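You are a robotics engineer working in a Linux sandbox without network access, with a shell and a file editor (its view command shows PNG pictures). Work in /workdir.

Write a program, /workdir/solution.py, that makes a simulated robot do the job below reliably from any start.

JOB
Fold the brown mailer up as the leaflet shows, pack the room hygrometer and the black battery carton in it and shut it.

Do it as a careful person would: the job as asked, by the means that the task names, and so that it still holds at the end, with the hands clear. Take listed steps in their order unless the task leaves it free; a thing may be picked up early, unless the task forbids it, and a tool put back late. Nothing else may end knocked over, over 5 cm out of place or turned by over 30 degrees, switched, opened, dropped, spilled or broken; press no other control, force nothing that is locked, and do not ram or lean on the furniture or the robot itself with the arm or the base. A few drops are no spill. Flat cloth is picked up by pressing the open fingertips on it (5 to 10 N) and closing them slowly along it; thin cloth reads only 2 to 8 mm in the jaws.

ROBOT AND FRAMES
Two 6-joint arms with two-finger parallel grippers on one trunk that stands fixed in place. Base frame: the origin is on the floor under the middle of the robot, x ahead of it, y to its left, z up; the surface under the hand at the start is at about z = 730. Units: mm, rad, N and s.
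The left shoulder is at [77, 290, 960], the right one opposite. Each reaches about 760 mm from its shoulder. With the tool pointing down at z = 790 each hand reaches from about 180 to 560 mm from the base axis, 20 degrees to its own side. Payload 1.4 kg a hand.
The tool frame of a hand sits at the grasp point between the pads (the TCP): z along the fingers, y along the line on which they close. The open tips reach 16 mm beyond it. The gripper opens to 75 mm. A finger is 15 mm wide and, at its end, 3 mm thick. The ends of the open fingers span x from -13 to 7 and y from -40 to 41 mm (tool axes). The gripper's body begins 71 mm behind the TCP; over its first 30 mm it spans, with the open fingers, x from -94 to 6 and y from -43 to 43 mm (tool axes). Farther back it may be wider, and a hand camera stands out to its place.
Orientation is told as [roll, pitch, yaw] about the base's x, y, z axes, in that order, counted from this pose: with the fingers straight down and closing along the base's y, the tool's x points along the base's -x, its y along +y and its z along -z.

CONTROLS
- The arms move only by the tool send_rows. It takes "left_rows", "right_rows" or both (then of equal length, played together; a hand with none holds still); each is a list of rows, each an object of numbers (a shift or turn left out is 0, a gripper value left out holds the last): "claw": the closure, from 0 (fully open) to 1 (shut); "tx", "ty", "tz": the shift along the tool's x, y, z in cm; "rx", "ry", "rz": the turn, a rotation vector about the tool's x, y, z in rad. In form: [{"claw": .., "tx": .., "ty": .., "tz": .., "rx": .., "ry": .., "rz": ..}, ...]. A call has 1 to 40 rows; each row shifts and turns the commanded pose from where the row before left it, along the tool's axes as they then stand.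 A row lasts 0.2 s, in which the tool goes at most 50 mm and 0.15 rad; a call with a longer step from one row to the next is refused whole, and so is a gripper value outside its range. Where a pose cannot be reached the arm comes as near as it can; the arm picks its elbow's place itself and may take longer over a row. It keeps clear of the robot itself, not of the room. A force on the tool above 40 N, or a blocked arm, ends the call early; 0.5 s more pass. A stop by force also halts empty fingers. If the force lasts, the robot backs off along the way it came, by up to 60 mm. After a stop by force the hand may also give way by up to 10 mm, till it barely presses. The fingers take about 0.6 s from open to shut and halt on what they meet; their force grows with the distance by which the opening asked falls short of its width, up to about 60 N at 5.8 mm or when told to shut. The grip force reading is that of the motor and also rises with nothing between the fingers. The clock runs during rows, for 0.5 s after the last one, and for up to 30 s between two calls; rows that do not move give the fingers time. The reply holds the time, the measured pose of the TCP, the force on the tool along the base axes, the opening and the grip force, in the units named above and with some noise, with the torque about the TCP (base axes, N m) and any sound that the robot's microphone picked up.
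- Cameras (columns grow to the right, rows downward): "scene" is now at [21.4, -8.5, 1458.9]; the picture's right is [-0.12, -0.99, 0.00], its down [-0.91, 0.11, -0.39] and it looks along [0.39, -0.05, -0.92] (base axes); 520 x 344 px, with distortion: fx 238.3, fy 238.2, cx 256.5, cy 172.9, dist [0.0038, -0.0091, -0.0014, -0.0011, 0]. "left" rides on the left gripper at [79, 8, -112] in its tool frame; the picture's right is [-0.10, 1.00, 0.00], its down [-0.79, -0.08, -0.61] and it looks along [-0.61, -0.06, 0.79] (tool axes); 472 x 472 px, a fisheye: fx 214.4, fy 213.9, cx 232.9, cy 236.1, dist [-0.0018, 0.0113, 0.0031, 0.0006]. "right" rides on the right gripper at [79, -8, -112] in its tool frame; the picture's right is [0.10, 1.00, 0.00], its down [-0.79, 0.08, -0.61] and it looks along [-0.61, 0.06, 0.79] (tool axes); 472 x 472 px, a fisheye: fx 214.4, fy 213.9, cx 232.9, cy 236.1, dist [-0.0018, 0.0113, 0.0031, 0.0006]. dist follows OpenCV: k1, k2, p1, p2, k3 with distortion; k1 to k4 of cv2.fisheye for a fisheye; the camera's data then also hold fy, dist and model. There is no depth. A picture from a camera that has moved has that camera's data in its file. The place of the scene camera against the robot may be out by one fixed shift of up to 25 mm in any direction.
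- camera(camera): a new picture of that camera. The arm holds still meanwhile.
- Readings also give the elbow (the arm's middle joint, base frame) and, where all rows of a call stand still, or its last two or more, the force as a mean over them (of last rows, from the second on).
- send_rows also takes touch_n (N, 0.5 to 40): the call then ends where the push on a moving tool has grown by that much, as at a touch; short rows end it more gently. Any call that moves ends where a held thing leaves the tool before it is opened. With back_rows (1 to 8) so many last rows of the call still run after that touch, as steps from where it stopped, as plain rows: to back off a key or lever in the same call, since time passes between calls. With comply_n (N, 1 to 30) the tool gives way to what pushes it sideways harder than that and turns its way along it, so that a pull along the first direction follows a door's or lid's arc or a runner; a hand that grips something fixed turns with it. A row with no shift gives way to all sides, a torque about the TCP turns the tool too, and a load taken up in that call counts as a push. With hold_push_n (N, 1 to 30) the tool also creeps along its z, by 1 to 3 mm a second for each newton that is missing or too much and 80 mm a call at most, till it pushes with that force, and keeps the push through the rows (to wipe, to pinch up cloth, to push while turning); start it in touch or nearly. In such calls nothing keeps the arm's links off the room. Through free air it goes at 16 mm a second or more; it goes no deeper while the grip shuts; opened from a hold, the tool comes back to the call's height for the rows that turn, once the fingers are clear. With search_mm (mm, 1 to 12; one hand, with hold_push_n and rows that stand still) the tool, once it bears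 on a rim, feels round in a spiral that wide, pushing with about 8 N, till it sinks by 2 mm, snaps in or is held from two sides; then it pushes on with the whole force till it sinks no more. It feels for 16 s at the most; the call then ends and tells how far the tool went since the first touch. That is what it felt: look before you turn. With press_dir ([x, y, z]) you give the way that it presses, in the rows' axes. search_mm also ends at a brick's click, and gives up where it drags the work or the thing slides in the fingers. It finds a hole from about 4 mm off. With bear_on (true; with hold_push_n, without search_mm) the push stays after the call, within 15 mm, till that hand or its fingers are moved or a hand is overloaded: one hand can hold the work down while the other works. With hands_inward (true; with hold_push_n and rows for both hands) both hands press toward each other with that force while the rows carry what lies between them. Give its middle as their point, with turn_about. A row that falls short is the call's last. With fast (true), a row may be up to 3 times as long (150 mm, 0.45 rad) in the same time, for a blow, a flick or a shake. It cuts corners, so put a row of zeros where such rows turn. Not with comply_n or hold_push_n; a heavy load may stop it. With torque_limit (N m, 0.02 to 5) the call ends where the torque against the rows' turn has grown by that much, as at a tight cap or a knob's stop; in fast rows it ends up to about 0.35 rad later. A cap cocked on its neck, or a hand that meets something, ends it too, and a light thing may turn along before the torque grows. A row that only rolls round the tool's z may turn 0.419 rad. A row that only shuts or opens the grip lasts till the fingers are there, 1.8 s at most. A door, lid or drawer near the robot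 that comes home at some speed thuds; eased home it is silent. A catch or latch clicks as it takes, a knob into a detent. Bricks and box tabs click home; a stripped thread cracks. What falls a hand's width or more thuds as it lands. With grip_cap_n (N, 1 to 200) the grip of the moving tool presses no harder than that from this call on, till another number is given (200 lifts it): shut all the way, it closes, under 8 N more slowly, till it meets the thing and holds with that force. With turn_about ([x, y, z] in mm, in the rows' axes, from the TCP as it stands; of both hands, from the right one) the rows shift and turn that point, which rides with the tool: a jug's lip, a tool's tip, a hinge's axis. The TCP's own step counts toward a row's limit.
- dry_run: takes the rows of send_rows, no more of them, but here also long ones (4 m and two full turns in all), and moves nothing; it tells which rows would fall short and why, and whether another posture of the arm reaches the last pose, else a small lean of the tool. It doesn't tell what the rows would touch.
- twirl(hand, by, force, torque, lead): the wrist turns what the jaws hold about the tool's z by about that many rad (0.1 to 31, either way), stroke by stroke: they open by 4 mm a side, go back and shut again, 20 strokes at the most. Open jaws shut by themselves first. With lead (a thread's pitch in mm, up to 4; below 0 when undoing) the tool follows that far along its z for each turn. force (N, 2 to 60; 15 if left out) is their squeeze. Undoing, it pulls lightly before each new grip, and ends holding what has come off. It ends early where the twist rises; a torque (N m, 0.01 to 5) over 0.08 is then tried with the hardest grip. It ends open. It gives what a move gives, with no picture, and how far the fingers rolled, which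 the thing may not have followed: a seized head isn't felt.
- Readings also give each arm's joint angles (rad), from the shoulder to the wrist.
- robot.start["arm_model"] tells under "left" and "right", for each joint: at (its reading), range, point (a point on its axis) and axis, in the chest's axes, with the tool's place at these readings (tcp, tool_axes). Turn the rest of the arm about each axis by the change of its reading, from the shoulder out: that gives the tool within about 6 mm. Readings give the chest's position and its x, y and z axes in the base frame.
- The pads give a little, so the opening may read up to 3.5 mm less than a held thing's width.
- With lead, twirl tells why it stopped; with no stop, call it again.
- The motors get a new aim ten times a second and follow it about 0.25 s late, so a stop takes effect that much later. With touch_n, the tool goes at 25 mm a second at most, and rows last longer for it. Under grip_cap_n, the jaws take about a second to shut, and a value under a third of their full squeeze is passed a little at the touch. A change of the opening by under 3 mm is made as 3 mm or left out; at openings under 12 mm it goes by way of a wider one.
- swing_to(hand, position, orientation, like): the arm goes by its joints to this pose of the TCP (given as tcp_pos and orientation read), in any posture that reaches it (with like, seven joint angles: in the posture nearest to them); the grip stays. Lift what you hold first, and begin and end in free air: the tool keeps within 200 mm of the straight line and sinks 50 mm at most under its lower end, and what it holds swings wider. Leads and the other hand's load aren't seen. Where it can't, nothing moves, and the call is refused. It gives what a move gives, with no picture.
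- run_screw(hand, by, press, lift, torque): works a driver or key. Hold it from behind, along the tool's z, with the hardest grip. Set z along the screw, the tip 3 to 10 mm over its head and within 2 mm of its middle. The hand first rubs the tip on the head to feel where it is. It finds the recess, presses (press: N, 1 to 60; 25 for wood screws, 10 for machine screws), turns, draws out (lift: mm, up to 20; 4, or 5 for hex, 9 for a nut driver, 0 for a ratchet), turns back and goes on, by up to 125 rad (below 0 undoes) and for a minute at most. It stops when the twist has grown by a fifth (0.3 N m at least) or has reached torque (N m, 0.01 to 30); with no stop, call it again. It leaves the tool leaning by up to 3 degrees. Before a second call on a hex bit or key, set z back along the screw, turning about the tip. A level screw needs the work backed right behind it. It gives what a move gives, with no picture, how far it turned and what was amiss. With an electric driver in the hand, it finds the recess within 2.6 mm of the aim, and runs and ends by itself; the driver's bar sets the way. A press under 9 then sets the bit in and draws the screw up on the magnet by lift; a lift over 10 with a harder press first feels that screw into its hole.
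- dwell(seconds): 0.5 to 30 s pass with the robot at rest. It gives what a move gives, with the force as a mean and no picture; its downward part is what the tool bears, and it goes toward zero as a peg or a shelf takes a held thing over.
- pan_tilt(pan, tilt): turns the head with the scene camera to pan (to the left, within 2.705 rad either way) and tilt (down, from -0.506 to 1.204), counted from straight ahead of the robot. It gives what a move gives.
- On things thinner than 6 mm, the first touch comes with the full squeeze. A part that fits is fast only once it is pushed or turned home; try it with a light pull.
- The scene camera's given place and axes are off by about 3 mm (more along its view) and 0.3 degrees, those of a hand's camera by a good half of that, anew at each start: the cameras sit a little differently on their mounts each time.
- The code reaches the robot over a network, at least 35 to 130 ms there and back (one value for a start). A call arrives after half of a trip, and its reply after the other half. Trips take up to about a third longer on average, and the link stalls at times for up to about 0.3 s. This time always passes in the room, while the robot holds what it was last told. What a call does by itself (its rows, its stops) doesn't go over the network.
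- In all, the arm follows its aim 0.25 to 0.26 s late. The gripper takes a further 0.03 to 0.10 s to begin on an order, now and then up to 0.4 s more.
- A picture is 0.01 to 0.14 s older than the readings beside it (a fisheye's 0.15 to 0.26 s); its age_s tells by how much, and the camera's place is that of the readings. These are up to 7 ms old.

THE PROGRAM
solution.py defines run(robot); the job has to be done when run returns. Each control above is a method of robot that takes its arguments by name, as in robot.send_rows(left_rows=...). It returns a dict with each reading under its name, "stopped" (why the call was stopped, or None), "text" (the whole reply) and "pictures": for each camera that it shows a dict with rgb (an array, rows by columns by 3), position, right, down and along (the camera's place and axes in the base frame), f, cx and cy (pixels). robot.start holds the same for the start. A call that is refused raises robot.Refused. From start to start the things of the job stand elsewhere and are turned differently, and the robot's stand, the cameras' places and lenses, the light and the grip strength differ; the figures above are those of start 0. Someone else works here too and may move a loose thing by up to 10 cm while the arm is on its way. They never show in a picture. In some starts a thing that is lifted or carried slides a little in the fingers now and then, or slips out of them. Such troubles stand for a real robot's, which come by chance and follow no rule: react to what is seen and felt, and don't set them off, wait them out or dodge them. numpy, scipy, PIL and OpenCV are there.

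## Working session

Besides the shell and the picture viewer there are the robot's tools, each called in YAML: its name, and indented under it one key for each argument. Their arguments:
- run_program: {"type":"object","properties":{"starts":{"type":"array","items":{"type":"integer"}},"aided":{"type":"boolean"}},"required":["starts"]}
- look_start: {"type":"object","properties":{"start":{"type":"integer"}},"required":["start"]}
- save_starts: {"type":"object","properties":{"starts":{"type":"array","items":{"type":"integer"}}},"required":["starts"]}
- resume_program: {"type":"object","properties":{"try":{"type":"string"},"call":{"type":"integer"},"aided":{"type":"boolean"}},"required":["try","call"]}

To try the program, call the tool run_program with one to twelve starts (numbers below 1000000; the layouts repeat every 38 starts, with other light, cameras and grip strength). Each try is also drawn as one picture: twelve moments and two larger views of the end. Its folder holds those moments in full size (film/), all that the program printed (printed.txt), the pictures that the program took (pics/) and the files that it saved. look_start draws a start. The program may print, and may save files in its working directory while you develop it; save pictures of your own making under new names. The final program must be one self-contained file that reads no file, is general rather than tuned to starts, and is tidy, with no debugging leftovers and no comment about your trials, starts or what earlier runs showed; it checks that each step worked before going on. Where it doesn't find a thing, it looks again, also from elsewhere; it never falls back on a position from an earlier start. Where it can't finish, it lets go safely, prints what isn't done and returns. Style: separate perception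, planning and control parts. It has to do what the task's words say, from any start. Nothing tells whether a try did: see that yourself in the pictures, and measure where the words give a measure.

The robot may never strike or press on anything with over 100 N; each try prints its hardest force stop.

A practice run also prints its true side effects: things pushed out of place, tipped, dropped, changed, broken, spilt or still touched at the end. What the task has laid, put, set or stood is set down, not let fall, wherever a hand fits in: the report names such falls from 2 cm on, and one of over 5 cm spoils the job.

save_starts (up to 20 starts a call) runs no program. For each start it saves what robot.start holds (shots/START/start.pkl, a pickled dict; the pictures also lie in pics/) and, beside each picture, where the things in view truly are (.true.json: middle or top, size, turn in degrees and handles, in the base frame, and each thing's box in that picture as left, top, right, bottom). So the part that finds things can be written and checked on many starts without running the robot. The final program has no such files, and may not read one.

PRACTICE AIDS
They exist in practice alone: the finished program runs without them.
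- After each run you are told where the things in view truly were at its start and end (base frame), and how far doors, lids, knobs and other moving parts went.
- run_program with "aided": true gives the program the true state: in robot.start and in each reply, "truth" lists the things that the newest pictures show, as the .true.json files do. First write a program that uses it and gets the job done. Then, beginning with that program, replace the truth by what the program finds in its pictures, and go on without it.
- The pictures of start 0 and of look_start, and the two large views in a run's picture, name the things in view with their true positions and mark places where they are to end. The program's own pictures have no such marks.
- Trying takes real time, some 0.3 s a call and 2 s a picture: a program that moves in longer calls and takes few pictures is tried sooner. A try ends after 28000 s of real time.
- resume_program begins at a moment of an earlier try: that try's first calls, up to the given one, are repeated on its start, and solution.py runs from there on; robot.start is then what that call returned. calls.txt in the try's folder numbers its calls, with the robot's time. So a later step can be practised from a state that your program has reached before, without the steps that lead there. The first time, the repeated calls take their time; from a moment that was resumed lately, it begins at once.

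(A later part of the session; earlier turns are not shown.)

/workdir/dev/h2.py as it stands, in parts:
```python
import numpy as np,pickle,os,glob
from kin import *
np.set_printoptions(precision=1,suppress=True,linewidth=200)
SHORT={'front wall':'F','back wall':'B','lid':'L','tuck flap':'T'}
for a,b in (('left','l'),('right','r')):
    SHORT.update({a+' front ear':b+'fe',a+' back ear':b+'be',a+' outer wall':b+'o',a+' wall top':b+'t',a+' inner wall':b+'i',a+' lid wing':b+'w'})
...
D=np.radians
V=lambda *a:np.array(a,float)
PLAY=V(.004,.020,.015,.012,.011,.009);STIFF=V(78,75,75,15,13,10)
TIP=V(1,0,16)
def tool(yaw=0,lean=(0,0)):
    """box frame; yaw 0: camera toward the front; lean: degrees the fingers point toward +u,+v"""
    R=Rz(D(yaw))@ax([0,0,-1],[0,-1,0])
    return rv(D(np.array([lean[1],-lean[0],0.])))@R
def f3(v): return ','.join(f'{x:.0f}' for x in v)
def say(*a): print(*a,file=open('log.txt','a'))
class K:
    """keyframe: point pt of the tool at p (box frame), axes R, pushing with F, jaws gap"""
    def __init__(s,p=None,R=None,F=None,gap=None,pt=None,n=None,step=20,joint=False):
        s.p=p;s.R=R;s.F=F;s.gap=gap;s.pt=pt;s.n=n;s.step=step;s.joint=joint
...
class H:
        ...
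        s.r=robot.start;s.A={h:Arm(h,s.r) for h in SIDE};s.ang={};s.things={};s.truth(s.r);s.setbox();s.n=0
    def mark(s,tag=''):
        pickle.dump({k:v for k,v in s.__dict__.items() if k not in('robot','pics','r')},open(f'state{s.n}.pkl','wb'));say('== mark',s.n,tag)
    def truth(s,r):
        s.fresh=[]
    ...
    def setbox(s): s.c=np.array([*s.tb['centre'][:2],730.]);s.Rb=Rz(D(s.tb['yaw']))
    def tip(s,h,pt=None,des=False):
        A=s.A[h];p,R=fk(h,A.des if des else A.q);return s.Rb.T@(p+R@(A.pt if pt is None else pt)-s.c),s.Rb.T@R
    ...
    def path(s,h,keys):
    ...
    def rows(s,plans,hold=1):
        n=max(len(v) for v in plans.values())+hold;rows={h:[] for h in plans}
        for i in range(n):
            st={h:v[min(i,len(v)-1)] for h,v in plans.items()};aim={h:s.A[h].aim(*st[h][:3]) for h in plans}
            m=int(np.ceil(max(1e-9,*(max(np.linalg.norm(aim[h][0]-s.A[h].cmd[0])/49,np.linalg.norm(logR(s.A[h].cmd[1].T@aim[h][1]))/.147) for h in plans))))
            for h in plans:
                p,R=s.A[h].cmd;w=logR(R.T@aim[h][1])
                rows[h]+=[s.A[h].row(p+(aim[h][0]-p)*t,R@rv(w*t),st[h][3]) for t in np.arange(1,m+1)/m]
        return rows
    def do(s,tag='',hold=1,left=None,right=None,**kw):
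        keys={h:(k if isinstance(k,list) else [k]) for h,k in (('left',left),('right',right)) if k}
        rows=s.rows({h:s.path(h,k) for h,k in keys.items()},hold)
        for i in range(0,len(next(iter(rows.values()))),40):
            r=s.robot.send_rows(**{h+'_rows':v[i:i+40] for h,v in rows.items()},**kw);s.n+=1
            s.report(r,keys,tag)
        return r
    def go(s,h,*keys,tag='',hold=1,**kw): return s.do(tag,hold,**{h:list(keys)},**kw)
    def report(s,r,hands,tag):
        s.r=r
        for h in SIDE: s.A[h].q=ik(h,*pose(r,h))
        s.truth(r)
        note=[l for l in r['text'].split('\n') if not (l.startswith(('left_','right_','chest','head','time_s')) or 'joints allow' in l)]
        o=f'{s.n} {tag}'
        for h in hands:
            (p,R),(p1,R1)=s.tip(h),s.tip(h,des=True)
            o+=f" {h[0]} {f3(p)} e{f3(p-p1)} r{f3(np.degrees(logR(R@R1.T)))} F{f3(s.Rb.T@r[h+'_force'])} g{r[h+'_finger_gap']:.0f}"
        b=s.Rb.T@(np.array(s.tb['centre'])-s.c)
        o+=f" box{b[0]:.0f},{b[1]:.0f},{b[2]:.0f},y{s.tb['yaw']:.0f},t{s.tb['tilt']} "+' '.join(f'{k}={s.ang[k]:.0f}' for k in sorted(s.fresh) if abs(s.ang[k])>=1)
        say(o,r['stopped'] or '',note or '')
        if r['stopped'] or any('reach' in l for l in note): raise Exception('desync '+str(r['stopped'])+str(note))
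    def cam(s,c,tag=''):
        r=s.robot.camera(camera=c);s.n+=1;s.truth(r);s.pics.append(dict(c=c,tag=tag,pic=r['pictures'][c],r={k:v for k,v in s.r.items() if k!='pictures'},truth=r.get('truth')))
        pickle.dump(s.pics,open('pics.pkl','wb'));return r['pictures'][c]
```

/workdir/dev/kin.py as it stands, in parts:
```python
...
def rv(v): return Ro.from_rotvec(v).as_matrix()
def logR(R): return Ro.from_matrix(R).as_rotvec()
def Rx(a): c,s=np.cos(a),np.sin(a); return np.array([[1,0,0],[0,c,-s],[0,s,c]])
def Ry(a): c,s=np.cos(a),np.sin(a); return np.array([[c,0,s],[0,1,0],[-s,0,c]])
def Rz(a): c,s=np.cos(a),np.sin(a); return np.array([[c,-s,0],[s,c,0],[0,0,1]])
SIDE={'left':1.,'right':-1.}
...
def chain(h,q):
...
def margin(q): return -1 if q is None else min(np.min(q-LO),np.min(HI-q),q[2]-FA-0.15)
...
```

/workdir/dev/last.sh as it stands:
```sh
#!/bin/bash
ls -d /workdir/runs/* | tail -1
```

```bash
cd /workdir; cat > dev/coll.py <<'E'
from kin import *
X=np.load('/workdir/dev/coll.npy');S=X[:-6].reshape(-1,4);E=X[-6:]
def sph(h,q):
    p,R,P,A=chain(h,q);R=R*np.array([1,SIDE[h],1])
    return np.r_[p+S[:,:3]@R.T,[P[3],(P[3]+P[4])/2,P[3]*.75+P[2]*.25,P[3]*.5+P[2]*.5]],np.r_[S[:,3],E[0],E[1],E[2],E[2]]
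def dbody(h,q):
    c,r=sph(h,q);a=c[:,0]-E[3];b=np.maximum(c[:,2]-E[4],E[5]-c[:,2])
    return (np.hypot(np.maximum(a,0),np.maximum(b,0))+np.minimum(np.maximum(a,b),0)-r).min()
def darm(ql,qr):
    c,r=sph('left',ql);c2,r2=sph('right',qr)
    return (np.linalg.norm(c[:,None]-c2[None],axis=-1)-r[:,None]-r2).min()
E
python3 - <<'E'
s=open('/workdir/dev/h2.py').read()
s=s.replace("from kin import *\n","from kin import *\nimport coll\nOFF=bool(os.environ.get('OFF'))\n",1)
s=s.replace("def say(*a): print(*a,file=open('log.txt','a'))","def say(*a): print(*a) if OFF else print(*a,file=open('log.txt','a'))")
s=s.replace("rows={h:[] for h in plans}\n","rows={h:[] for h in plans};s.clear=V(999,999,999)\n")
s=s.replace("            m=int(np.ceil(max(1e-9,*(","            qc={h:s.A[h].tot+s.A[h].s*PLAY for h in SIDE};s.clear=np.minimum(s.clear,[min(coll.dbody(h,qc[h]) for h in plans),coll.darm(qc['left'],qc['right']),100*min(margin(qc[h]) for h in plans)])\n            m=int(np.ceil(max(1e-9,*(")
s=s.replace("        for i in range(0,len(next(iter(rows.values()))),40):\n","        if OFF:\n            for h in SIDE: s.A[h].q=s.A[h].des\n            say(tag,len(next(iter(rows.values()))),'clear',f3(s.clear),*(f3(s.tip(h)[0]) for h in keys));return\n        for i in range(0,len(next(iter(rows.values()))),40):\n")
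s=s.replace("        say(o,r['stopped'] or '',note or '')\n        if r['stopped'] or any('reach' in l for l in note): raise Exception('desync '+str(r['stopped'])+str(note))",
"        say(o,f'CLEAR {f3(s.clear)}' if min(s.clear)<10 else '',[l[:110] for l in note if 'stops so far' not in l] or '')\n        if r['stopped'] or any('reach' in l for l in note): raise Halt()")
s=s.replace("class K:","class Halt(Exception): pass\nclass K:")
s=s.replace("    def mark(s,tag=''):\n","    def mark(s,tag=''):\n        if OFF: return\n")
s=s.replace("    def cam(s,c,tag=''):\n","    def gap(s,h,nominal): return nominal if OFF else s.r[h+'_finger_gap']\n    def cam(s,c,tag=''):\n        if OFF: return\n")
s+='''
class Fake:
    def __init__(s,c=(400,0),yaw=-90):
        s.start=pickle.load(open('/workdir/shots/0/start.pkl','rb'));s.start['truth']=[dict(name='brown mailer',centre=[*c,731],yaw=yaw,tilt=0)]
def guard(f):
    def run(robot):
        try: f(robot)
        except Halt: pass
        except Exception as e:
            if OFF: raise
            import traceback;say(traceback.format_exc()[-400:])
    return run
'''
open('/workdir/dev/h2.py','w').write(s)
E
cat > dev/off.sh <<'E'
#!/bin/sh
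cd /workdir; OFF=1 python3 -c "
import sys;sys.path.insert(0,'/workdir');sys.path.insert(0,'/workdir/dev')
import solution,h2;solution.run(h2.Fake($1))"
E
cat > dev/steps.py <<'E'
from h2 import *
up=V(0,0,1)
def slide(s,c,yaw=-90):
    """drag the blank with a fingertip on each side"""
    s.setbox();pts={'left':V(-125,0,3),'right':V(125,0,3)}
    base=s.Rb.T@Rz(D(-90))
    Rs={h:base@tool(-50*SIDE[h],(12*SIDE[h],0)) for h in SIDE}
    s.do('over',**{h:K(pts[h]+up*70,Rs[h],(0,0,0),0,TIP,joint=True) for h in SIDE})
    s.do('press',**{h:[K(pts[h]+up*6),K(pts[h],n=2),K(F=-up*5,n=2)] for h in SIDE})
    p0={h:s.tip(h)[0] for h in SIDE}
    T=s.Rb.T@Rz(D(yaw));t=s.Rb.T@(V(*c,730)-s.c);w=logR(T)
    n=int(max(np.linalg.norm(t)/15,abs(w[2])/.08,2))
    s.do('drag',**{h:[K(rv(w*k/n)@pts[h]+t*k/n,n=1) for k in range(1,n+1)] for h in SIDE})
    err={h:T@p0[h]+t-s.tip(h)[0] for h in SIDE}
    s.do('trim',**{h:K(s.tip(h,des=True)[0]+err[h]*V(1,1,0),n=2) for h in SIDE})
    s.do('up',**{h:[K(F=(0,0,0)),K(s.tip(h)[0]+up*60)] for h in SIDE})
    if OFF: s.tb['centre']=[*c,731];s.tb['yaw']=yaw
    s.setbox()
def pinch(s,h,p,out,R0,th0,angs,tag,cap=10,dn=15,lean=3,x=7,back=20):
    """p: inner fingertip; out: direction of the flap; R0: tool with its y along out"""
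    out=V(*out,0);axis=np.cross(out,up);sg=-np.sign(R0[:,1]@out);pt=(x,39*sg,16);p=V(*p,3);hh=63*np.sin(D(th0))
    R=lambda a:rv(axis*D(a-lean))@R0
    s.go(h,K(p+up*(15+hh),R(0),(0,0,0),75,pt,joint=True),tag=tag)
    s.go(h,K(p+up*6,step=15),K(p,n=2),K(F=-up*dn,n=4))
    s.go(h,K(gap=0,n=4),grip_cap_n=cap)
    g=s.gap(h,68*np.cos(D(th0)));pt=(x,sg*(g/2+1.5),16)
    p=s.tip(h,pt,True)[0]
    for a in angs: s.go(h,K(p,R(a),pt=pt),tag=f'lift{a}',hold=0)
    s.go(h,K(gap=min(75,g+25),n=2),K(F=(0,0,0)),K(p+out*5+up*(15+63*np.sin(D(th0+angs[-1]-back))),R(0),gap=75),tag='off')
E
cat > solution.py <<'E'
import sys; sys.path.insert(0,'/workdir/dev')
from steps import *
@guard
def run(robot):
    s=H(robot)
    slide(s,(300,0));s.mark()
    s.go('right',K((260,0,150),tool(30),joint=True))
    R0=Ry(D(-20))@tool(-90)
    pinch(s,'left',(-117,58),(0,1),R0,0,[10,20,30,45],'back')
    s.mark();s.cam('scene')
E
sh dev/off.sh "(300,0)"
```

```text
over 11 clear 95,53,17 -125,-0,73 125,-0,73
press 9 clear 69,53,85 -125,-0,3 125,-0,3
drag 3 clear 69,64,85 -125,-0,3 125,-0,3
trim 3 clear 69,64,85 -125,-0,3 125,-0,3
up 5 clear 79,43,89 -125,-0,63 125,-0,63
 10 clear 108,63,54 260,-0,150
back 10 clear 109,197,96 -117,58,18
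 8 clear 173,221,94 -117,58,3
 5 clear 173,226,94 -117,58,3
lift10 2 clear 151,215,95 -117,61,3
lift20 2 clear 121,215,75 -117,61,3
lift30 2 clear 84,223,58 -117,61,3
lift45 3 clear 33,237,37 -117,61,3
off 16 clear 33,208,37 -117,66,44
```

run_program:
  starts: [33]
  aided: true

```text
start 33: the program ran to its end; ended at 24 s after 11 calls; force stops 0; side effects: none; picture: runs/023_start33/film.png
truly, at the start (base frame, mm): brown mailer middle [316.0, 45.0, 731.0], turned -85.0 degrees; room hygrometer middle [335.0, 432.0, 740.0], turned -175.0 degrees; brown mailer inside top [320.0, 45.0, 733.0], turned -85.0 degrees; black battery carton middle [345.0, -243.0, 738.0], turned -122.0 degrees; brown mailer left wall top middle [299.0, 219.0, 731.0], turned to 0.0 degrees (shut 90.0, open 0.0); brown mailer left outer wall middle [303.0, 184.0, 731.0], turned to 0.0 degrees (shut 90.0, open 0.0); brown mailer left inner wall middle [296.0, 253.0, 731.0], turned to 0.0 degrees (shut 90.0, open 0.0); brown mailer right front ear middle [233.0, -98.0, 731.0], turned to -0.0 degrees (shut 90.0, open 0.0); brown mailer left back ear middle [400.0, 188.0, 731.0], turned to 0.0 degrees (shut 90.0, open 0.0); brown mailer right outer wall middle [329.0, -94.0, 731.0], turned to 0.0 degrees (shut 90.0, open 0.0); brown mailer front wall middle [219.0, 36.0, 731.0], turned to 0.0 degrees (shut 90.0, open 0.0); brown mailer right wall top middle [333.0, -129.0, 731.0], turned to 0.0 degrees (shut 90.0, open 0.0); brown mailer left front ear middle [207.0, 170.0, 731.0], turned to -0.0 degrees (shut 90.0, open 0.0); brown mailer right inner wall middle [336.0, -163.0, 731.0], turned to 0.0 degrees (shut 90.0, open 0.0); brown mailer right back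 ear middle [425.0, -80.0, 731.0], turned to 0.0 degrees (shut 90.0, open 0.0); brown mailer left lid wing middle [500.0, 184.0, 731.0], turned to 0.0 degrees (shut 90.0, open 0.0)
truly, at the end (base frame, mm): brown mailer middle [314.0, 18.0, 732.0], turned -87.0 degrees; room hygrometer middle [335.0, 432.0, 740.0], turned -175.0 degrees; brown mailer inside top [318.0, 19.0, 733.0], turned -87.0 degrees; black battery carton middle [346.0, -258.0, 738.0], turned -109.0 degrees; brown mailer left back ear middle [403.0, 159.0, 733.0], turned to 2.8 degrees (shut 90.0, open 0.0); brown mailer left outer wall middle [306.0, 158.0, 732.0], turned to -0.0 degrees (shut 90.0, open 0.0); brown mailer left wall top middle [304.0, 193.0, 732.0], turned to 0.4 degrees (shut 90.0, open 0.0); brown mailer left inner wall middle [302.0, 227.0, 732.0], turned to 0.0 degrees (shut 90.0, open 0.0); brown mailer left lid wing middle [503.0, 150.0, 732.0], turned to 0.0 degrees (shut 90.0, open 0.0); brown mailer back wall middle [412.0, 24.0, 732.0], turned to -0.5 degrees (shut 90.0, open 0.0); brown mailer lid middle [508.0, 30.0, 732.0], turned to 0.3 degrees (shut 90.0, open 0.0); brown mailer right inner wall middle [326.0, -190.0, 732.0], turned to 0.1 degrees (shut 90.0, open 0.0); brown mailer left front ear middle [209.0, 147.0, 732.0], turned to 0.0 degrees (shut 90.0, open 0.0); brown mailer right wall top middle [324.0, -156.0, 732.0], turned to 0.1 degrees (shut 90.0, open 0.0); brown mailer right outer wall middle [322.0, -121.0, 732.0], turned to -0.0 degrees (shut 90.0, open 0.0); brown mailer front wall middle [216.0, 13.0, 732.0], turned to 0.1 degrees (shut 90.0, open 0.0)
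truly, parts that move: brown mailer left wall top turns from 90 (shut) to 0 (open) degrees: 0 at the start, 0 to 0.4 on the way, 0.4 at the end; brown mailer left outer wall turns from 90 (shut) to 0 (open) degrees: 0 at the start, 0 to 0 on the way, -0 at the end; brown mailer left inner wall turns from 90 (shut) to 0 (open) degrees: 0 at the start, 0 to 0 on the way, 0 at the end; brown mailer right front ear turns from 90 (shut) to 0 (open) degrees: -0 at the start, -0 to -0 on the way, 0 at the end; brown mailer left back ear turns from 90 (shut) to 0 (open) degrees: 0 at the start, -0.5 to 2.8 on the way, 2.8 at the end; brown mailer right outer wall turns from 90 (shut) to 0 (open) degrees: 0 at the start, 0 to 0 on the way, -0 at the end; brown mailer front wall turns from 90 (shut) to 0 (open) degrees: 0 at the start, 0 to 0.1 on the way, 0.1 at the end; brown mailer right wall top turns from 90 (shut) to 0 (open) degrees: 0 at the start, 0 to 0.2 on the way, 0.1 at the end
```

```bash
cd /workdir; cat $(sh dev/last.sh)/log.txt
```

```text
1 over l -126,-1,70 e-1,-1,-3 r-1,0,0 F-1,0,2 g0 r 125,-4,71 e0,-4,-2 r-0,-0,-0 F-0,-1,1 g0 box0,0,1,y-85,t0   
2 press l -128,-4,2 e-3,-4,-1 r-1,1,0 F0,-0,10 g0 r 127,-6,3 e2,-6,0 r-1,-1,0 F-1,-1,8 g0 box0,0,1,y-85,t0   
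3 drag l -104,-10,2 e-23,-1,-1 r-0,5,0 F-4,-1,9 g0 r 156,-23,5 e-12,8,2 r2,3,0 F-3,4,3 g0 box17,-7,2,y-85,t0   
4 trim l -89,-14,2 e-28,-3,-1 r-1,6,0 F-6,1,9 g0 r 170,-33,5 e-12,12,2 r2,3,0 F-3,3,3 g0 box28,-11,1,y-86,t0   
5 up l -92,-16,61 e-2,-2,-1 r-0,0,-0 F1,2,-0 g0 r 167,-33,66 e-2,0,1 r-0,1,-0 F1,1,-2 g0 box29,-12,2,y-86,t0   
== mark 5 
6  r 259,1,151 e-1,1,1 r-0,0,-0 F0,-0,-2 g0 box0,0,2,y-86,t0   
7 back l -116,59,18 e1,1,0 r0,0,0 F0,-4,1 g75 box0,0,2,y-86,t0   
8  l -122,54,3 e-5,-4,-0 r-0,1,-1 F0,-5,20 g74 box0,0,2,y-86,t0   
9  l -122,61,0 e-5,3,-3 r1,1,-1 F-1,-3,19 g55 box-1,-1,2,y-88,t0   
10 lift10 l -120,69,1 e-3,1,-1 r1,-0,-1 F0,4,14 g55 box-2,-1,2,y-88,t0 B=8  
11 lift20 l -122,61,-1 e-5,-7,-3 r-1,0,-0 F-1,-1,1 g24 box-3,7,2,y-87,t0 lbe=3  ['stopped in row 2 (left hand): the held thing left the tool; the commanded pose is now the measured one']
```

```bash
cd /workdir; python3 - <<'E'
s=open('/workdir/dev/h2.py').read()
s=s.replace(""" F{f3(s.Rb.T@r[h+'_force'])} g""",""" F{f3(s.Rb.T@r[h+'_force'])} W{','.join(f'{v:.1f}' for v in s.force(h))} g""")
s=s.replace("    def gap(s,h","""    def force(s,h):
        A=s.A[h];p,R,P,a=chain(h,A.q);J=np.cross(a,p+R@A.pt-P)/1000;w=1/(PLAY*STIFF)
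        return s.Rb.T@np.linalg.lstsq(J*w[:,None],(A.tot-A.q)*STIFF*w,rcond=None)[0]
    def gap(s,h""")
open('/workdir/dev/h2.py','w').write(s)
E
cat > solution.py <<'E'
import sys; sys.path.insert(0,'/workdir/dev')
from steps import *
@guard
def run(robot):
    s=H(robot)
    s.do(right=K((90,0,40),tool(30,(-25,0)),gap=0,joint=True),left=K((-160,0,100),tool(-45),joint=True))
    d=V(.7,.7,0)
    def test(tag,p,R,gap,pt,N=10):
        p=V(*p)
        s.go('left',K(p+up*25,R,(0,0,0),gap,pt,joint=True),K(p+up*6),K(p,n=2),K(F=-up*N,n=3),tag=tag)
        s.go('left',K(p+d*75,step=10),tag=' fwd');s.go('left',K(p-d*55,step=10),tag=' bwd')
        s.go('left',K(s.tip('left')[0],F=(0,0,0),n=2),K(s.tip('left')[0]+up*30))
    test('free card',(-60,0,3),tool(-45),0,TIP)
    s.setbox()
    s.go('right',K((90,0,9)),K((90,0,3),n=2),K(F=(0,0,-22),n=4))
    test('closed',(-150,0,3),tool(-45),0,TIP,6)
    test('inner edge',(-150,0,3),tool(-45)@Rx(-.3),8,(1,5,16),6)
    test('outer edge',(-150,0,3),tool(-45)@Rx(.3),30,(1,16,16),6)
    test('table',(-240,110,0),tool(-45),0,TIP,6)
E
sh dev/off.sh "(383,107)" | head -3; python3 -c "
import sys;sys.path.insert(0,'dev')
from h2 import *
print(tool(-45)@Rx(.3)@[0,16,0])"
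```

```text
 15 clear 138,80,13 -160,0,100 90,-0,40
free card 14 clear 140,-5,70 -60,0,3
 fwd 9 clear 151,-14,71 -7,52,3
[-10.8  10.8  -4.7]
```

run_program:
  starts: [24]
  aided: true

```text
start 24: the program ran to its end; ended at 58 s after 22 calls; force stops 0; side effects: pk box right side is still touched; picture: runs/024_start24/film.png
truly, at the start (base frame, mm): brown mailer middle [359.0, 28.0, 731.0], turned -87.0 degrees; room hygrometer middle [452.0, 359.0, 740.0], turned 58.0 degrees; brown mailer inside top [363.0, 28.0, 733.0], turned -87.0 degrees; black battery carton middle [382.0, -278.0, 738.0], turned 76.0 degrees; brown mailer left wall top middle [348.0, 202.0, 731.0], turned to 0.0 degrees (shut 90.0, open 0.0); brown mailer left outer wall middle [351.0, 167.0, 731.0], turned to 0.0 degrees (shut 90.0, open 0.0); brown mailer left inner wall middle [346.0, 236.0, 731.0], turned to 0.0 degrees (shut 90.0, open 0.0); brown mailer left front ear middle [254.0, 156.0, 731.0], turned to -0.0 degrees (shut 90.0, open 0.0); brown mailer left back ear middle [447.0, 168.0, 731.0], turned to 0.0 degrees (shut 90.0, open 0.0); brown mailer right front ear middle [270.0, -113.0, 731.0], turned to -0.0 degrees (shut 90.0, open 0.0); brown mailer right wall top middle [369.0, -147.0, 731.0], turned to 0.0 degrees (shut 90.0, open 0.0); brown mailer right outer wall middle [367.0, -112.0, 731.0], turned to 0.0 degrees (shut 90.0, open 0.0); brown mailer right inner wall middle [371.0, -181.0, 731.0], turned to 0.0 degrees (shut 90.0, open 0.0); brown mailer right back ear middle [463.0, -101.0, 731.0], turned to 0.0 degrees (shut 90.0, open 0.0); brown mailer front wall middle [261.0, 22.0, 731.0], turned to 0.0 degrees (shut 90.0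, open 0.0); brown mailer back wall middle [457.0, 34.0, 731.0], turned to -0.0 degrees (shut 90.0, open 0.0)
truly, at the end (base frame, mm): brown mailer middle [347.0, 38.0, 732.0], turned -86.0 degrees; room hygrometer middle [452.0, 359.0, 740.0], turned 58.0 degrees; brown mailer inside top [351.0, 38.0, 733.0], turned -86.0 degrees; black battery carton middle [382.0, -278.0, 738.0], turned 76.0 degrees; brown mailer right outer wall middle [357.0, -101.0, 731.0], turned to 0.0 degrees (shut 90.0, open 0.0); brown mailer right wall top middle [359.0, -136.0, 731.0], turned to 0.0 degrees (shut 90.0, open 0.0); brown mailer right inner wall middle [362.0, -170.0, 732.0], turned to 0.0 degrees (shut 90.0, open 0.0); brown mailer right front ear middle [260.0, -103.0, 732.0], turned to 0.0 degrees (shut 90.0, open 0.0); brown mailer right back ear middle [453.0, -89.0, 732.0], turned to 0.0 degrees (shut 90.0, open 0.0); brown mailer left inner wall middle [332.0, 247.0, 732.0], turned to 0.0 degrees (shut 90.0, open 0.0); brown mailer left back ear middle [434.0, 180.0, 732.0], turned to 0.0 degrees (shut 90.0, open 0.0); brown mailer left wall top middle [334.0, 213.0, 732.0], turned to 0.2 degrees (shut 90.0, open 0.0); brown mailer front wall middle [249.0, 31.0, 732.0], turned to 0.1 degrees (shut 90.0, open 0.0); brown mailer back wall middle [445.0, 45.0, 732.0], turned to 0.0 degrees (shut 90.0, open 0.0); brown mailer left outer wall middle [337.0, 178.0, 732.0], turned to -0.0 degrees (shut 90.0, open 0.0); brown mailer left lid wing middle [534.0, 173.0, 732.0], turned to 0.0 degrees (shut 90.0, open 0.0)
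truly, parts that move: brown mailer left wall top turns from 90 (shut) to 0 (open) degrees: 0 at the start, 0 to 0.2 on the way, 0.2 at the end; brown mailer left outer wall turns from 90 (shut) to 0 (open) degrees: 0 at the start, 0 to 0 on the way, -0 at the end; brown mailer left inner wall turns from 90 (shut) to 0 (open) degrees: 0 at the start, 0 to 0 on the way, 0 at the end; brown mailer left front ear turns from 90 (shut) to 0 (open) degrees: -0 at the start, -0 to -0 on the way, 0 at the end; brown mailer left back ear turns from 90 (shut) to 0 (open) degrees: 0 at the start, 0 to 0 on the way, 0 at the end; brown mailer right front ear turns from 90 (shut) to 0 (open) degrees: -0 at the start, -0 to -0 on the way, 0 at the end; brown mailer right wall top turns from 90 (shut) to 0 (open) degrees: 0 at the start, 0 to 0 on the way, 0 at the end; brown mailer right outer wall turns from 90 (shut) to 0 (open) degrees: 0 at the start, 0 to 0 on the way, 0 at the end
```

```bash
cd /workdir; cat $(sh dev/last.sh)/log.txt
```

```text
1  l -161,-1,99 e-1,-1,-1 r-0,0,0 F-1,1,2 W0.3,0.2,1.0 g75 r 91,-4,37 e1,-4,-3 r-1,-1,-0 F-1,0,2 W0.5,0.5,2.1 g0 box0,0,1,y-87,t0   
2 free card l -62,-3,2 e-2,-3,-1 r-1,0,0 F0,-0,14 W0.1,0.2,-9.0 g0 box0,0,1,y-87,t0  CLEAR 110,6,70 
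3  fwd l -50,6,7 e-43,-47,4 r-10,9,0 F-6,-7,12 W5.5,5.6,-14.6 g0 box7,8,1,y-87,t0  CLEAR 121,-5,63 
4  bwd l -80,-18,0 e19,21,-3 r5,-4,-0 F5,3,4 W-2.9,-3.0,-4.1 g0 box-8,-9,1,y-86,t0  CLEAR 76,-8,69 
5  l -79,-18,31 e1,-0,0 r0,0,-0 F-2,-0,-1 W-0.2,0.2,-0.7 g0 box-10,-10,2,y-86,t0   
6  r 96,-10,1 e6,-10,-2 r-2,-1,0 F-1,1,27 W-1.1,0.8,-22.4 g0 box0,0,2,y-87,t0  CLEAR 82,9,111 
7 closed l -152,-3,1 e-2,-3,-2 r-0,0,-0 F1,-0,10 W0.2,0.1,-4.7 g0 box0,0,1,y-87,t0   
8  fwd l -128,17,4 e-31,-36,1 r-8,6,0 F-5,-5,6 W4.4,4.2,-8.9 g0 box0,1,1,y-87,t0   
9  bwd l -174,-25,0 e15,14,-3 r3,-3,-0 F3,3,2 W-2.8,-1.7,-1.0 g0 box-1,-1,2,y-86,t0   
10  l -173,-22,32 e1,3,2 r1,0,0 F-1,1,-1 W0.0,-0.3,-1.4 g0 box-1,-1,2,y-86,t0   
11 inner edge l -153,-5,0 e-3,-5,-3 r-1,0,-0 F1,1,10 W0.4,0.2,-4.7 g8 box-1,-1,1,y-86,t0   
12  fwd l -130,18,4 e-33,-34,1 r-8,7,0 F-5,-5,8 W4.5,5.2,-8.8 g8 box0,0,1,y-87,t0   
13  bwd l -170,-25,0 e19,14,-3 r3,-4,0 F3,2,2 W-2.3,-2.6,-0.3 g8 box-1,-2,1,y-86,t0   
14  l -168,-21,32 e1,3,2 r0,-0,0 F-0,0,-1 W0.6,-0.5,1.5 g8 box-1,-2,2,y-86,t0   
15 outer edge l -155,-5,5 e-5,-5,2 r-1,1,0 F1,-1,11 W0.8,0.3,-6.5 g30 box-1,-2,1,y-86,t0   
16  fwd l -127,16,8 e-30,-37,5 r-8,6,0 F-5,-5,7 W5.1,3.9,-9.8 g30 box-1,-1,1,y-86,t0   
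17  bwd l -173,-8,3 e15,30,0 r7,-4,-1 F3,3,3 W-3.0,-3.5,-2.1 g30 box-1,-2,2,y-86,t0   
18  l -170,-6,35 e3,2,2 r0,-1,0 F-1,-0,-1 W-0.6,-0.4,-2.2 g30 box-1,-2,2,y-86,t0   
19 table l -241,107,-3 e-1,-3,-3 r-1,-0,-0 F1,-0,9 W0.4,0.1,-3.9 g0 box-1,-2,2,y-86,t0   
20  fwd l -220,121,0 e-33,-41,0 r-9,6,1 F-5,-9,8 W5.6,5.4,-8.5 g0 box-1,-2,2,y-86,t0   
21  bwd l -263,90,-3 e16,18,-3 r4,-4,-1 F4,4,2 W-2.8,-3.1,0.1 g0 box-1,-2,2,y-86,t0   
22  l -265,92,28 e-2,2,2 r0,0,0 F-1,0,-1 W0.6,0.1,0.1 g0 box-1,-2,2,y-86,t0   
```

```bash
cd /workdir; python3 - <<'E'
s=open('dev/steps.py').read()
s=s[:s.index('def pinch')]+'''def pinch(s,h,p,out,R0,th0,angs,tag,cap=10,dn=20,lean=7,x=7,back=20):
    """p: inner fingertip; out: direction of the flap; R0: tool with its y along out"""
    out=V(*out,0);axis=np.cross(out,up);sg=-np.sign(R0[:,1]@out);pt=(x,39*sg,16);p=V(*p,3);hh=63*np.sin(D(th0))
    R=lambda a:rv(axis*D(a-lean))@R0
    s.go(h,K(p+up*(20+hh),R(0),(0,0,0),75,pt,joint=True),tag=tag)
    s.go(h,K(p+up*14,step=15),K(p+up*4,n=2),K(p,F=-up*dn,n=5))
    for k in range(12):
        if OFF: lean=3;break
        m=(s.Rb.T@s.r[h+'_wrist_torque'])@axis;say('   lean',lean,'m %.2f'%m)
        if m<-.012*dn: break
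        lean-=1;s.go(h,K(R=R(0)))
    s.go(h,K(gap=0,n=4),grip_cap_n=cap)
    g=s.gap(h,68*np.cos(D(th0)));pt=(x,sg*(g/2+1.5),16)
    p=s.tip(h,pt,True)[0]
    for a in angs: s.go(h,K(p,R(a),pt=pt),tag=f'lift{a}',hold=0)
    s.go(h,K(gap=min(75,g+25),n=2),K(F=(0,0,0)),K(p+out*5+up*(15+63*np.sin(D(th0+angs[-1]-back))),R(0),gap=75),tag='off')
'''
open('dev/steps.py','w').write(s)
E
cat > solution.py <<'E'
import sys; sys.path.insert(0,'/workdir/dev')
from steps import *
@guard
def run(robot):
    s=H(robot)
    s.go('right',K((260,0,150),tool(30),joint=True))
    R0=Ry(D(-20))@tool(-90)
    pinch(s,'left',(-114,57),(0,1),R0,0,[10,20,30,45],'back')
    s.mark();s.cam('scene')
E
```

```text
(no output)
```

run_program:
  starts: [33]
  aided: true

```text
start 33: the program ran to its end; ended at 32 s after 16 calls; force stops 0; side effects: none; picture: runs/025_start33/film.png
truly, at the start (base frame, mm): brown mailer middle [316.0, 45.0, 731.0], turned -85.0 degrees; room hygrometer middle [335.0, 432.0, 740.0], turned -175.0 degrees; brown mailer inside top [320.0, 45.0, 733.0], turned -85.0 degrees; black battery carton middle [345.0, -243.0, 738.0], turned -122.0 degrees; brown mailer left wall top middle [299.0, 219.0, 731.0], turned to 0.0 degrees (shut 90.0, open 0.0); brown mailer left outer wall middle [303.0, 184.0, 731.0], turned to 0.0 degrees (shut 90.0, open 0.0); brown mailer left inner wall middle [296.0, 253.0, 731.0], turned to 0.0 degrees (shut 90.0, open 0.0); brown mailer right front ear middle [233.0, -98.0, 731.0], turned to -0.0 degrees (shut 90.0, open 0.0); brown mailer left back ear middle [400.0, 188.0, 731.0], turned to 0.0 degrees (shut 90.0, open 0.0); brown mailer right outer wall middle [329.0, -94.0, 731.0], turned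 to 0.0 degrees (shut 90.0, open 0.0); brown mailer front wall middle [219.0, 36.0, 731.0], turned to 0.0 degrees (shut 90.0, open 0.0); brown mailer right wall top middle [333.0, -129.0, 731.0], turned to 0.0 degrees (shut 90.0, open 0.0); brown mailer left front ear middle [207.0, 170.0, 731.0], turned to -0.0 degrees (shut 90.0, open 0.0); brown mailer right inner wall middle [336.0, -163.0, 731.0], turned to 0.0 degrees (shut 90.0, open 0.0); brown mailer right back ear middle [425.0, -80.0, 731.0], turned to 0.0 degrees (shut 90.0, open 0.0); brown mailer left lid wing middle [500.0, 184.0, 731.0], turned to 0.0 degrees (shut 90.0, open 0.0)
truly, at the end (base frame, mm): brown mailer middle [323.0, 40.0, 732.0], turned -86.0 degrees; room hygrometer middle [335.0, 432.0, 740.0], turned -175.0 degrees; brown mailer inside top [327.0, 40.0, 733.0], turned -86.0 degrees; black battery carton middle [345.0, -243.0, 738.0], turned -122.0 degrees; brown mailer left back ear middle [411.0, 180.0, 732.0], turned to 0.1 degrees (shut 90.0, open 0.0); brown mailer left outer wall middle [314.0, 179.0, 732.0], turned to 0.2 degrees (shut 90.0, open 0.0); brown mailer left lid wing middle [511.0, 173.0, 732.0], turned to 0.8 degrees (shut 90.0, open 0.0); brown mailer left wall top middle [312.0, 214.0, 732.0], turned to 0.1 degrees (shut 90.0, open 0.0); brown mailer back wall middle [421.0, 46.0, 732.0], turned to 0.1 degrees (shut 90.0, open 0.0); brown mailer left inner wall middle [310.0, 248.0, 732.0], turned to 0.0 degrees (shut 90.0, open 0.0); brown mailer lid middle [517.0, 52.0, 732.0], turned to -0.1 degrees (shut 90.0, open 0.0); brown mailer right inner wall middle [337.0, -169.0, 732.0], turned to 0.0 degrees (shut 90.0, open 0.0); brown mailer right wall top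 middle [334.0, -135.0, 732.0], turned to 0.0 degrees (shut 90.0, open 0.0); brown mailer left front ear middle [218.0, 168.0, 732.0], turned to 0.1 degrees (shut 90.0, open 0.0); brown mailer right outer wall middle [332.0, -100.0, 732.0], turned to 0.0 degrees (shut 90.0, open 0.0); brown mailer right front ear middle [235.0, -101.0, 732.0], turned to 0.0 degrees (shut 90.0, open 0.0)
truly, parts that move: brown mailer left wall top turns from 90 (shut) to 0 (open) degrees: 0 at the start, 0 to 0.1 on the way, 0.1 at the end; brown mailer left outer wall turns from 90 (shut) to 0 (open) degrees: 0 at the start, 0 to 0.2 on the way, 0.2 at the end; brown mailer left inner wall turns from 90 (shut) to 0 (open) degrees: 0 at the start, 0 to 0 on the way, 0 at the end; brown mailer right front ear turns from 90 (shut) to 0 (open) degrees: -0 at the start, -0 to -0 on the way, 0 at the end; brown mailer left back ear turns from 90 (shut) to 0 (open) degrees: 0 at the start, 0 to 7.6 on the way, 0.1 at the end; brown mailer right outer wall turns from 90 (shut) to 0 (open) degrees: 0 at the start, 0 to 0 on the way, 0 at the end; brown mailer front wall turns from 90 (shut) to 0 (open) degrees: 0 at the start, 0 to 0 on the way, 0 at the end; brown mailer right wall top turns from 90 (shut) to 0 (open) degrees: 0 at the start, 0 to 0 on the way, 0 at the end
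```

```bash
cd /workdir; cat $(sh dev/last.sh)/log.txt
```

```text
1  r 260,1,149 e0,1,-1 r-0,-0,0 F-2,4,0 W-0.1,0.2,-0.7 g75 box0,0,1,y-85,t0   
2 back l -116,55,22 e-2,-2,-1 r-1,0,0 F-1,-0,1 W0.4,0.2,-0.6 g75 box0,0,1,y-85,t0   
3  l -119,56,6 e-5,-1,3 r0,2,-1 F-1,-4,27 W1.0,0.8,-18.6 g74 box0,0,2,y-85,t0   
   lean 7 m 0.80
4  l -120,56,5 e-6,-1,2 r1,2,-1 F0,-3,21 W0.7,0.7,-17.2 g74 box0,0,2,y-85,t0   
   lean 6 m 0.66
5  l -120,55,4 e-6,-2,1 r1,1,-1 F-1,-3,20 W0.5,0.4,-16.5 g74 box0,0,2,y-85,t0   
   lean 5 m 0.67
6  l -120,55,3 e-6,-2,0 r1,2,-1 F-1,-3,18 W0.4,0.4,-15.8 g74 box0,0,2,y-85,t0   
   lean 4 m 0.57
7  l -120,55,2 e-6,-2,-1 r0,2,-2 F0,-2,19 W0.5,0.3,-15.8 g74 box0,0,2,y-85,t0   
   lean 3 m 0.62
8  l -120,56,0 e-6,-1,-3 r1,2,-1 F1,-2,18 W0.4,-0.0,-15.0 g74 box0,0,2,y-85,t0   
   lean 2 m 0.59
9  l -120,55,0 e-6,-2,-3 r0,2,-1 F-0,3,17 W0.3,-0.0,-15.9 g75 box0,0,2,y-85,t0   
   lean 1 m -0.78
10  l -120,53,0 e-6,-4,-3 r-0,2,-0 F-0,1,17 W0.1,0.1,-16.6 g67 box0,1,2,y-85,t0   
11 lift10 l -119,56,1 e-5,-5,-2 r-1,0,0 F-1,3,19 W0.8,-0.0,-20.6 g66 box0,1,2,y-85,t0 B=8 lbe=8  
12 lift20 l -119,47,-1 e-5,-14,-4 r-2,1,0 F-0,-2,20 W-0.3,0.5,-19.9 g45 box-1,2,2,y-85,t0   
13 lift30 l -121,39,-7 e-7,-22,-10 r-3,0,-0 F2,-2,16 W-0.9,1.1,-21.0 g21 box-1,3,2,y-85,t0   
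14 lift45 l -122,32,-19 e-8,-29,-22 r-5,1,-1 F1,-4,16 W-1.7,2.9,-22.4 g0 box-2,4,2,y-86,t0   
15 off l -114,69,45 e0,3,1 r0,0,0 F-1,-3,0 W0.1,-0.1,-0.6 g75 box6,7,2,y-86,t0   
== mark 15 
```

```bash
cd /workdir; cat >> dev/steps.py <<'E'
def hold(s,h,p,R,F=18,tag='hold'):
    p=V(*p,3)
    s.go(h,K(p+up*80,R,(0,0,0),0,TIP,joint=True),K(p+up*8),K(p,n=2),K(F=-up*F,n=4),tag=tag)
def unhold(s,h,z=90):
    s.go(h,K(F=(0,0,0),n=2),K(s.tip(h,des=True)[0]+up*z),tag='unhold')
def backwall(s):
    h='left';hold(s,'right',(65,0),tool(30,(-30,15)))
    R=tool(-90,(55,0))
    s.go(h,K((-200,212,60),R,(0,0,0),0,(-5,0,16),joint=True),K((-175,212,12)),K((-135,212,8),step=10),tag='under')
    def at(a,u,r=145,off=8): a=D(a);return V(u,66.5+r*np.cos(a)+off*np.sin(a),r*np.sin(a)-off*np.cos(a)+3)
    for aa in ((10,20),(30,40,50),(60,70,80),(90,100,110),(118,)):
        s.go(h,*[K(at(a,np.interp(a,[10,50],[-128,-85]))) for a in aa],tag=f'a{aa[-1]}')
    s.go(h,*[K(at(a,-85)) for a in (105,95,85)],K(at(80,-200)),tag='off')
    unhold(s,'right')
E
cat > solution.py <<'E'
import sys; sys.path.insert(0,'/workdir/dev')
from steps import *
@guard
def run(robot):
    s=H(robot)
    s.go('right',K((260,0,150),tool(30),joint=True))
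    pinch(s,'left',(-87,214),(-1,0),tool(0,(0,18)),0,[10,20,35,50],'wing',cap=12,dn=18)
    s.mark();s.setbox()
    backwall(s)
    s.mark();s.cam('scene')
E
sh dev/off.sh "(316,45),-85"
```

```text
 8 clear 160,204,38 260,-0,150
wing 18 clear 180,181,15 -87,214,23
 9 clear 169,288,104 -87,214,3
 5 clear 169,291,104 -87,214,3
lift10 3 clear 179,247,91 -90,214,3
lift20 2 clear 188,218,78 -90,214,3
lift35 3 clear 194,181,53 -90,214,3Traceback (most recent call last):
  File "<string>", line 3, in <module>
    import solution,h2;solution.run(h2.Fake((316,45),-85))
                       ~~~~~~~~~~~~^^^^^^^^^^^^^^^^^^^^^^^
  File "/workdir/dev/h2.py", line 117, in run
    try: f(robot)
         ~^^^^^^^
  File "/workdir/solution.py", line 7, in run
    pinch(s,'left',(-87,214),(-1,0),tool(0,(0,18)),0,[10,20,35,50],'wing',cap=12,dn=18)
    ~~~~~^^^^^^^^^^^^^^^^^^^^^^^^^^^^^^^^^^^^^^^^^^^^^^^^^^^^^^^^^^^^^^^^^^^^^^^^^^^^^^
  File "/workdir/dev/steps.py", line 33, in pinch
    for a in angs: s.go(h,K(p,R(a),pt=pt),tag=f'lift{a}',hold=0)
                   ~~~~^^^^^^^^^^^^^^^^^^^^^^^^^^^^^^^^^^^^^^^^^
  File "/workdir/dev/h2.py", line 89, in go
    def go(s,h,*keys,tag='',hold=1,**kw): return s.do(tag,hold,**{h:list(keys)},**kw)
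                                                 ~~~~^^^^^^^^^^^^^^^^^^^^^^^^^^^^^^^^
  File "/workdir/dev/h2.py", line 81, in do
    rows=s.rows({h:s.path(h,k) for h,k in keys.items()},hold)
                   ~~~~~~^^^^^
  File "/workdir/dev/h2.py", line 64, in path
    q1=s.q(h,p1,R1,pt)
  File "/workdir/dev/h2.py", line 57, in q
    if margin(q)<0: raise Exception(f'unreach {h} {p} {None if q is None else np.round(q,2).tolist()}')
                    ^^^^^^^^^^^^^^^^^^^^^^^^^^^^^^^^^^^^^^^^^^^^^^^^^^^^^^^^^^^^^^^^^^^^^^^^^^^^^^^^^^^
Exception: unreach left [-90.5 214.    2.6] None
```

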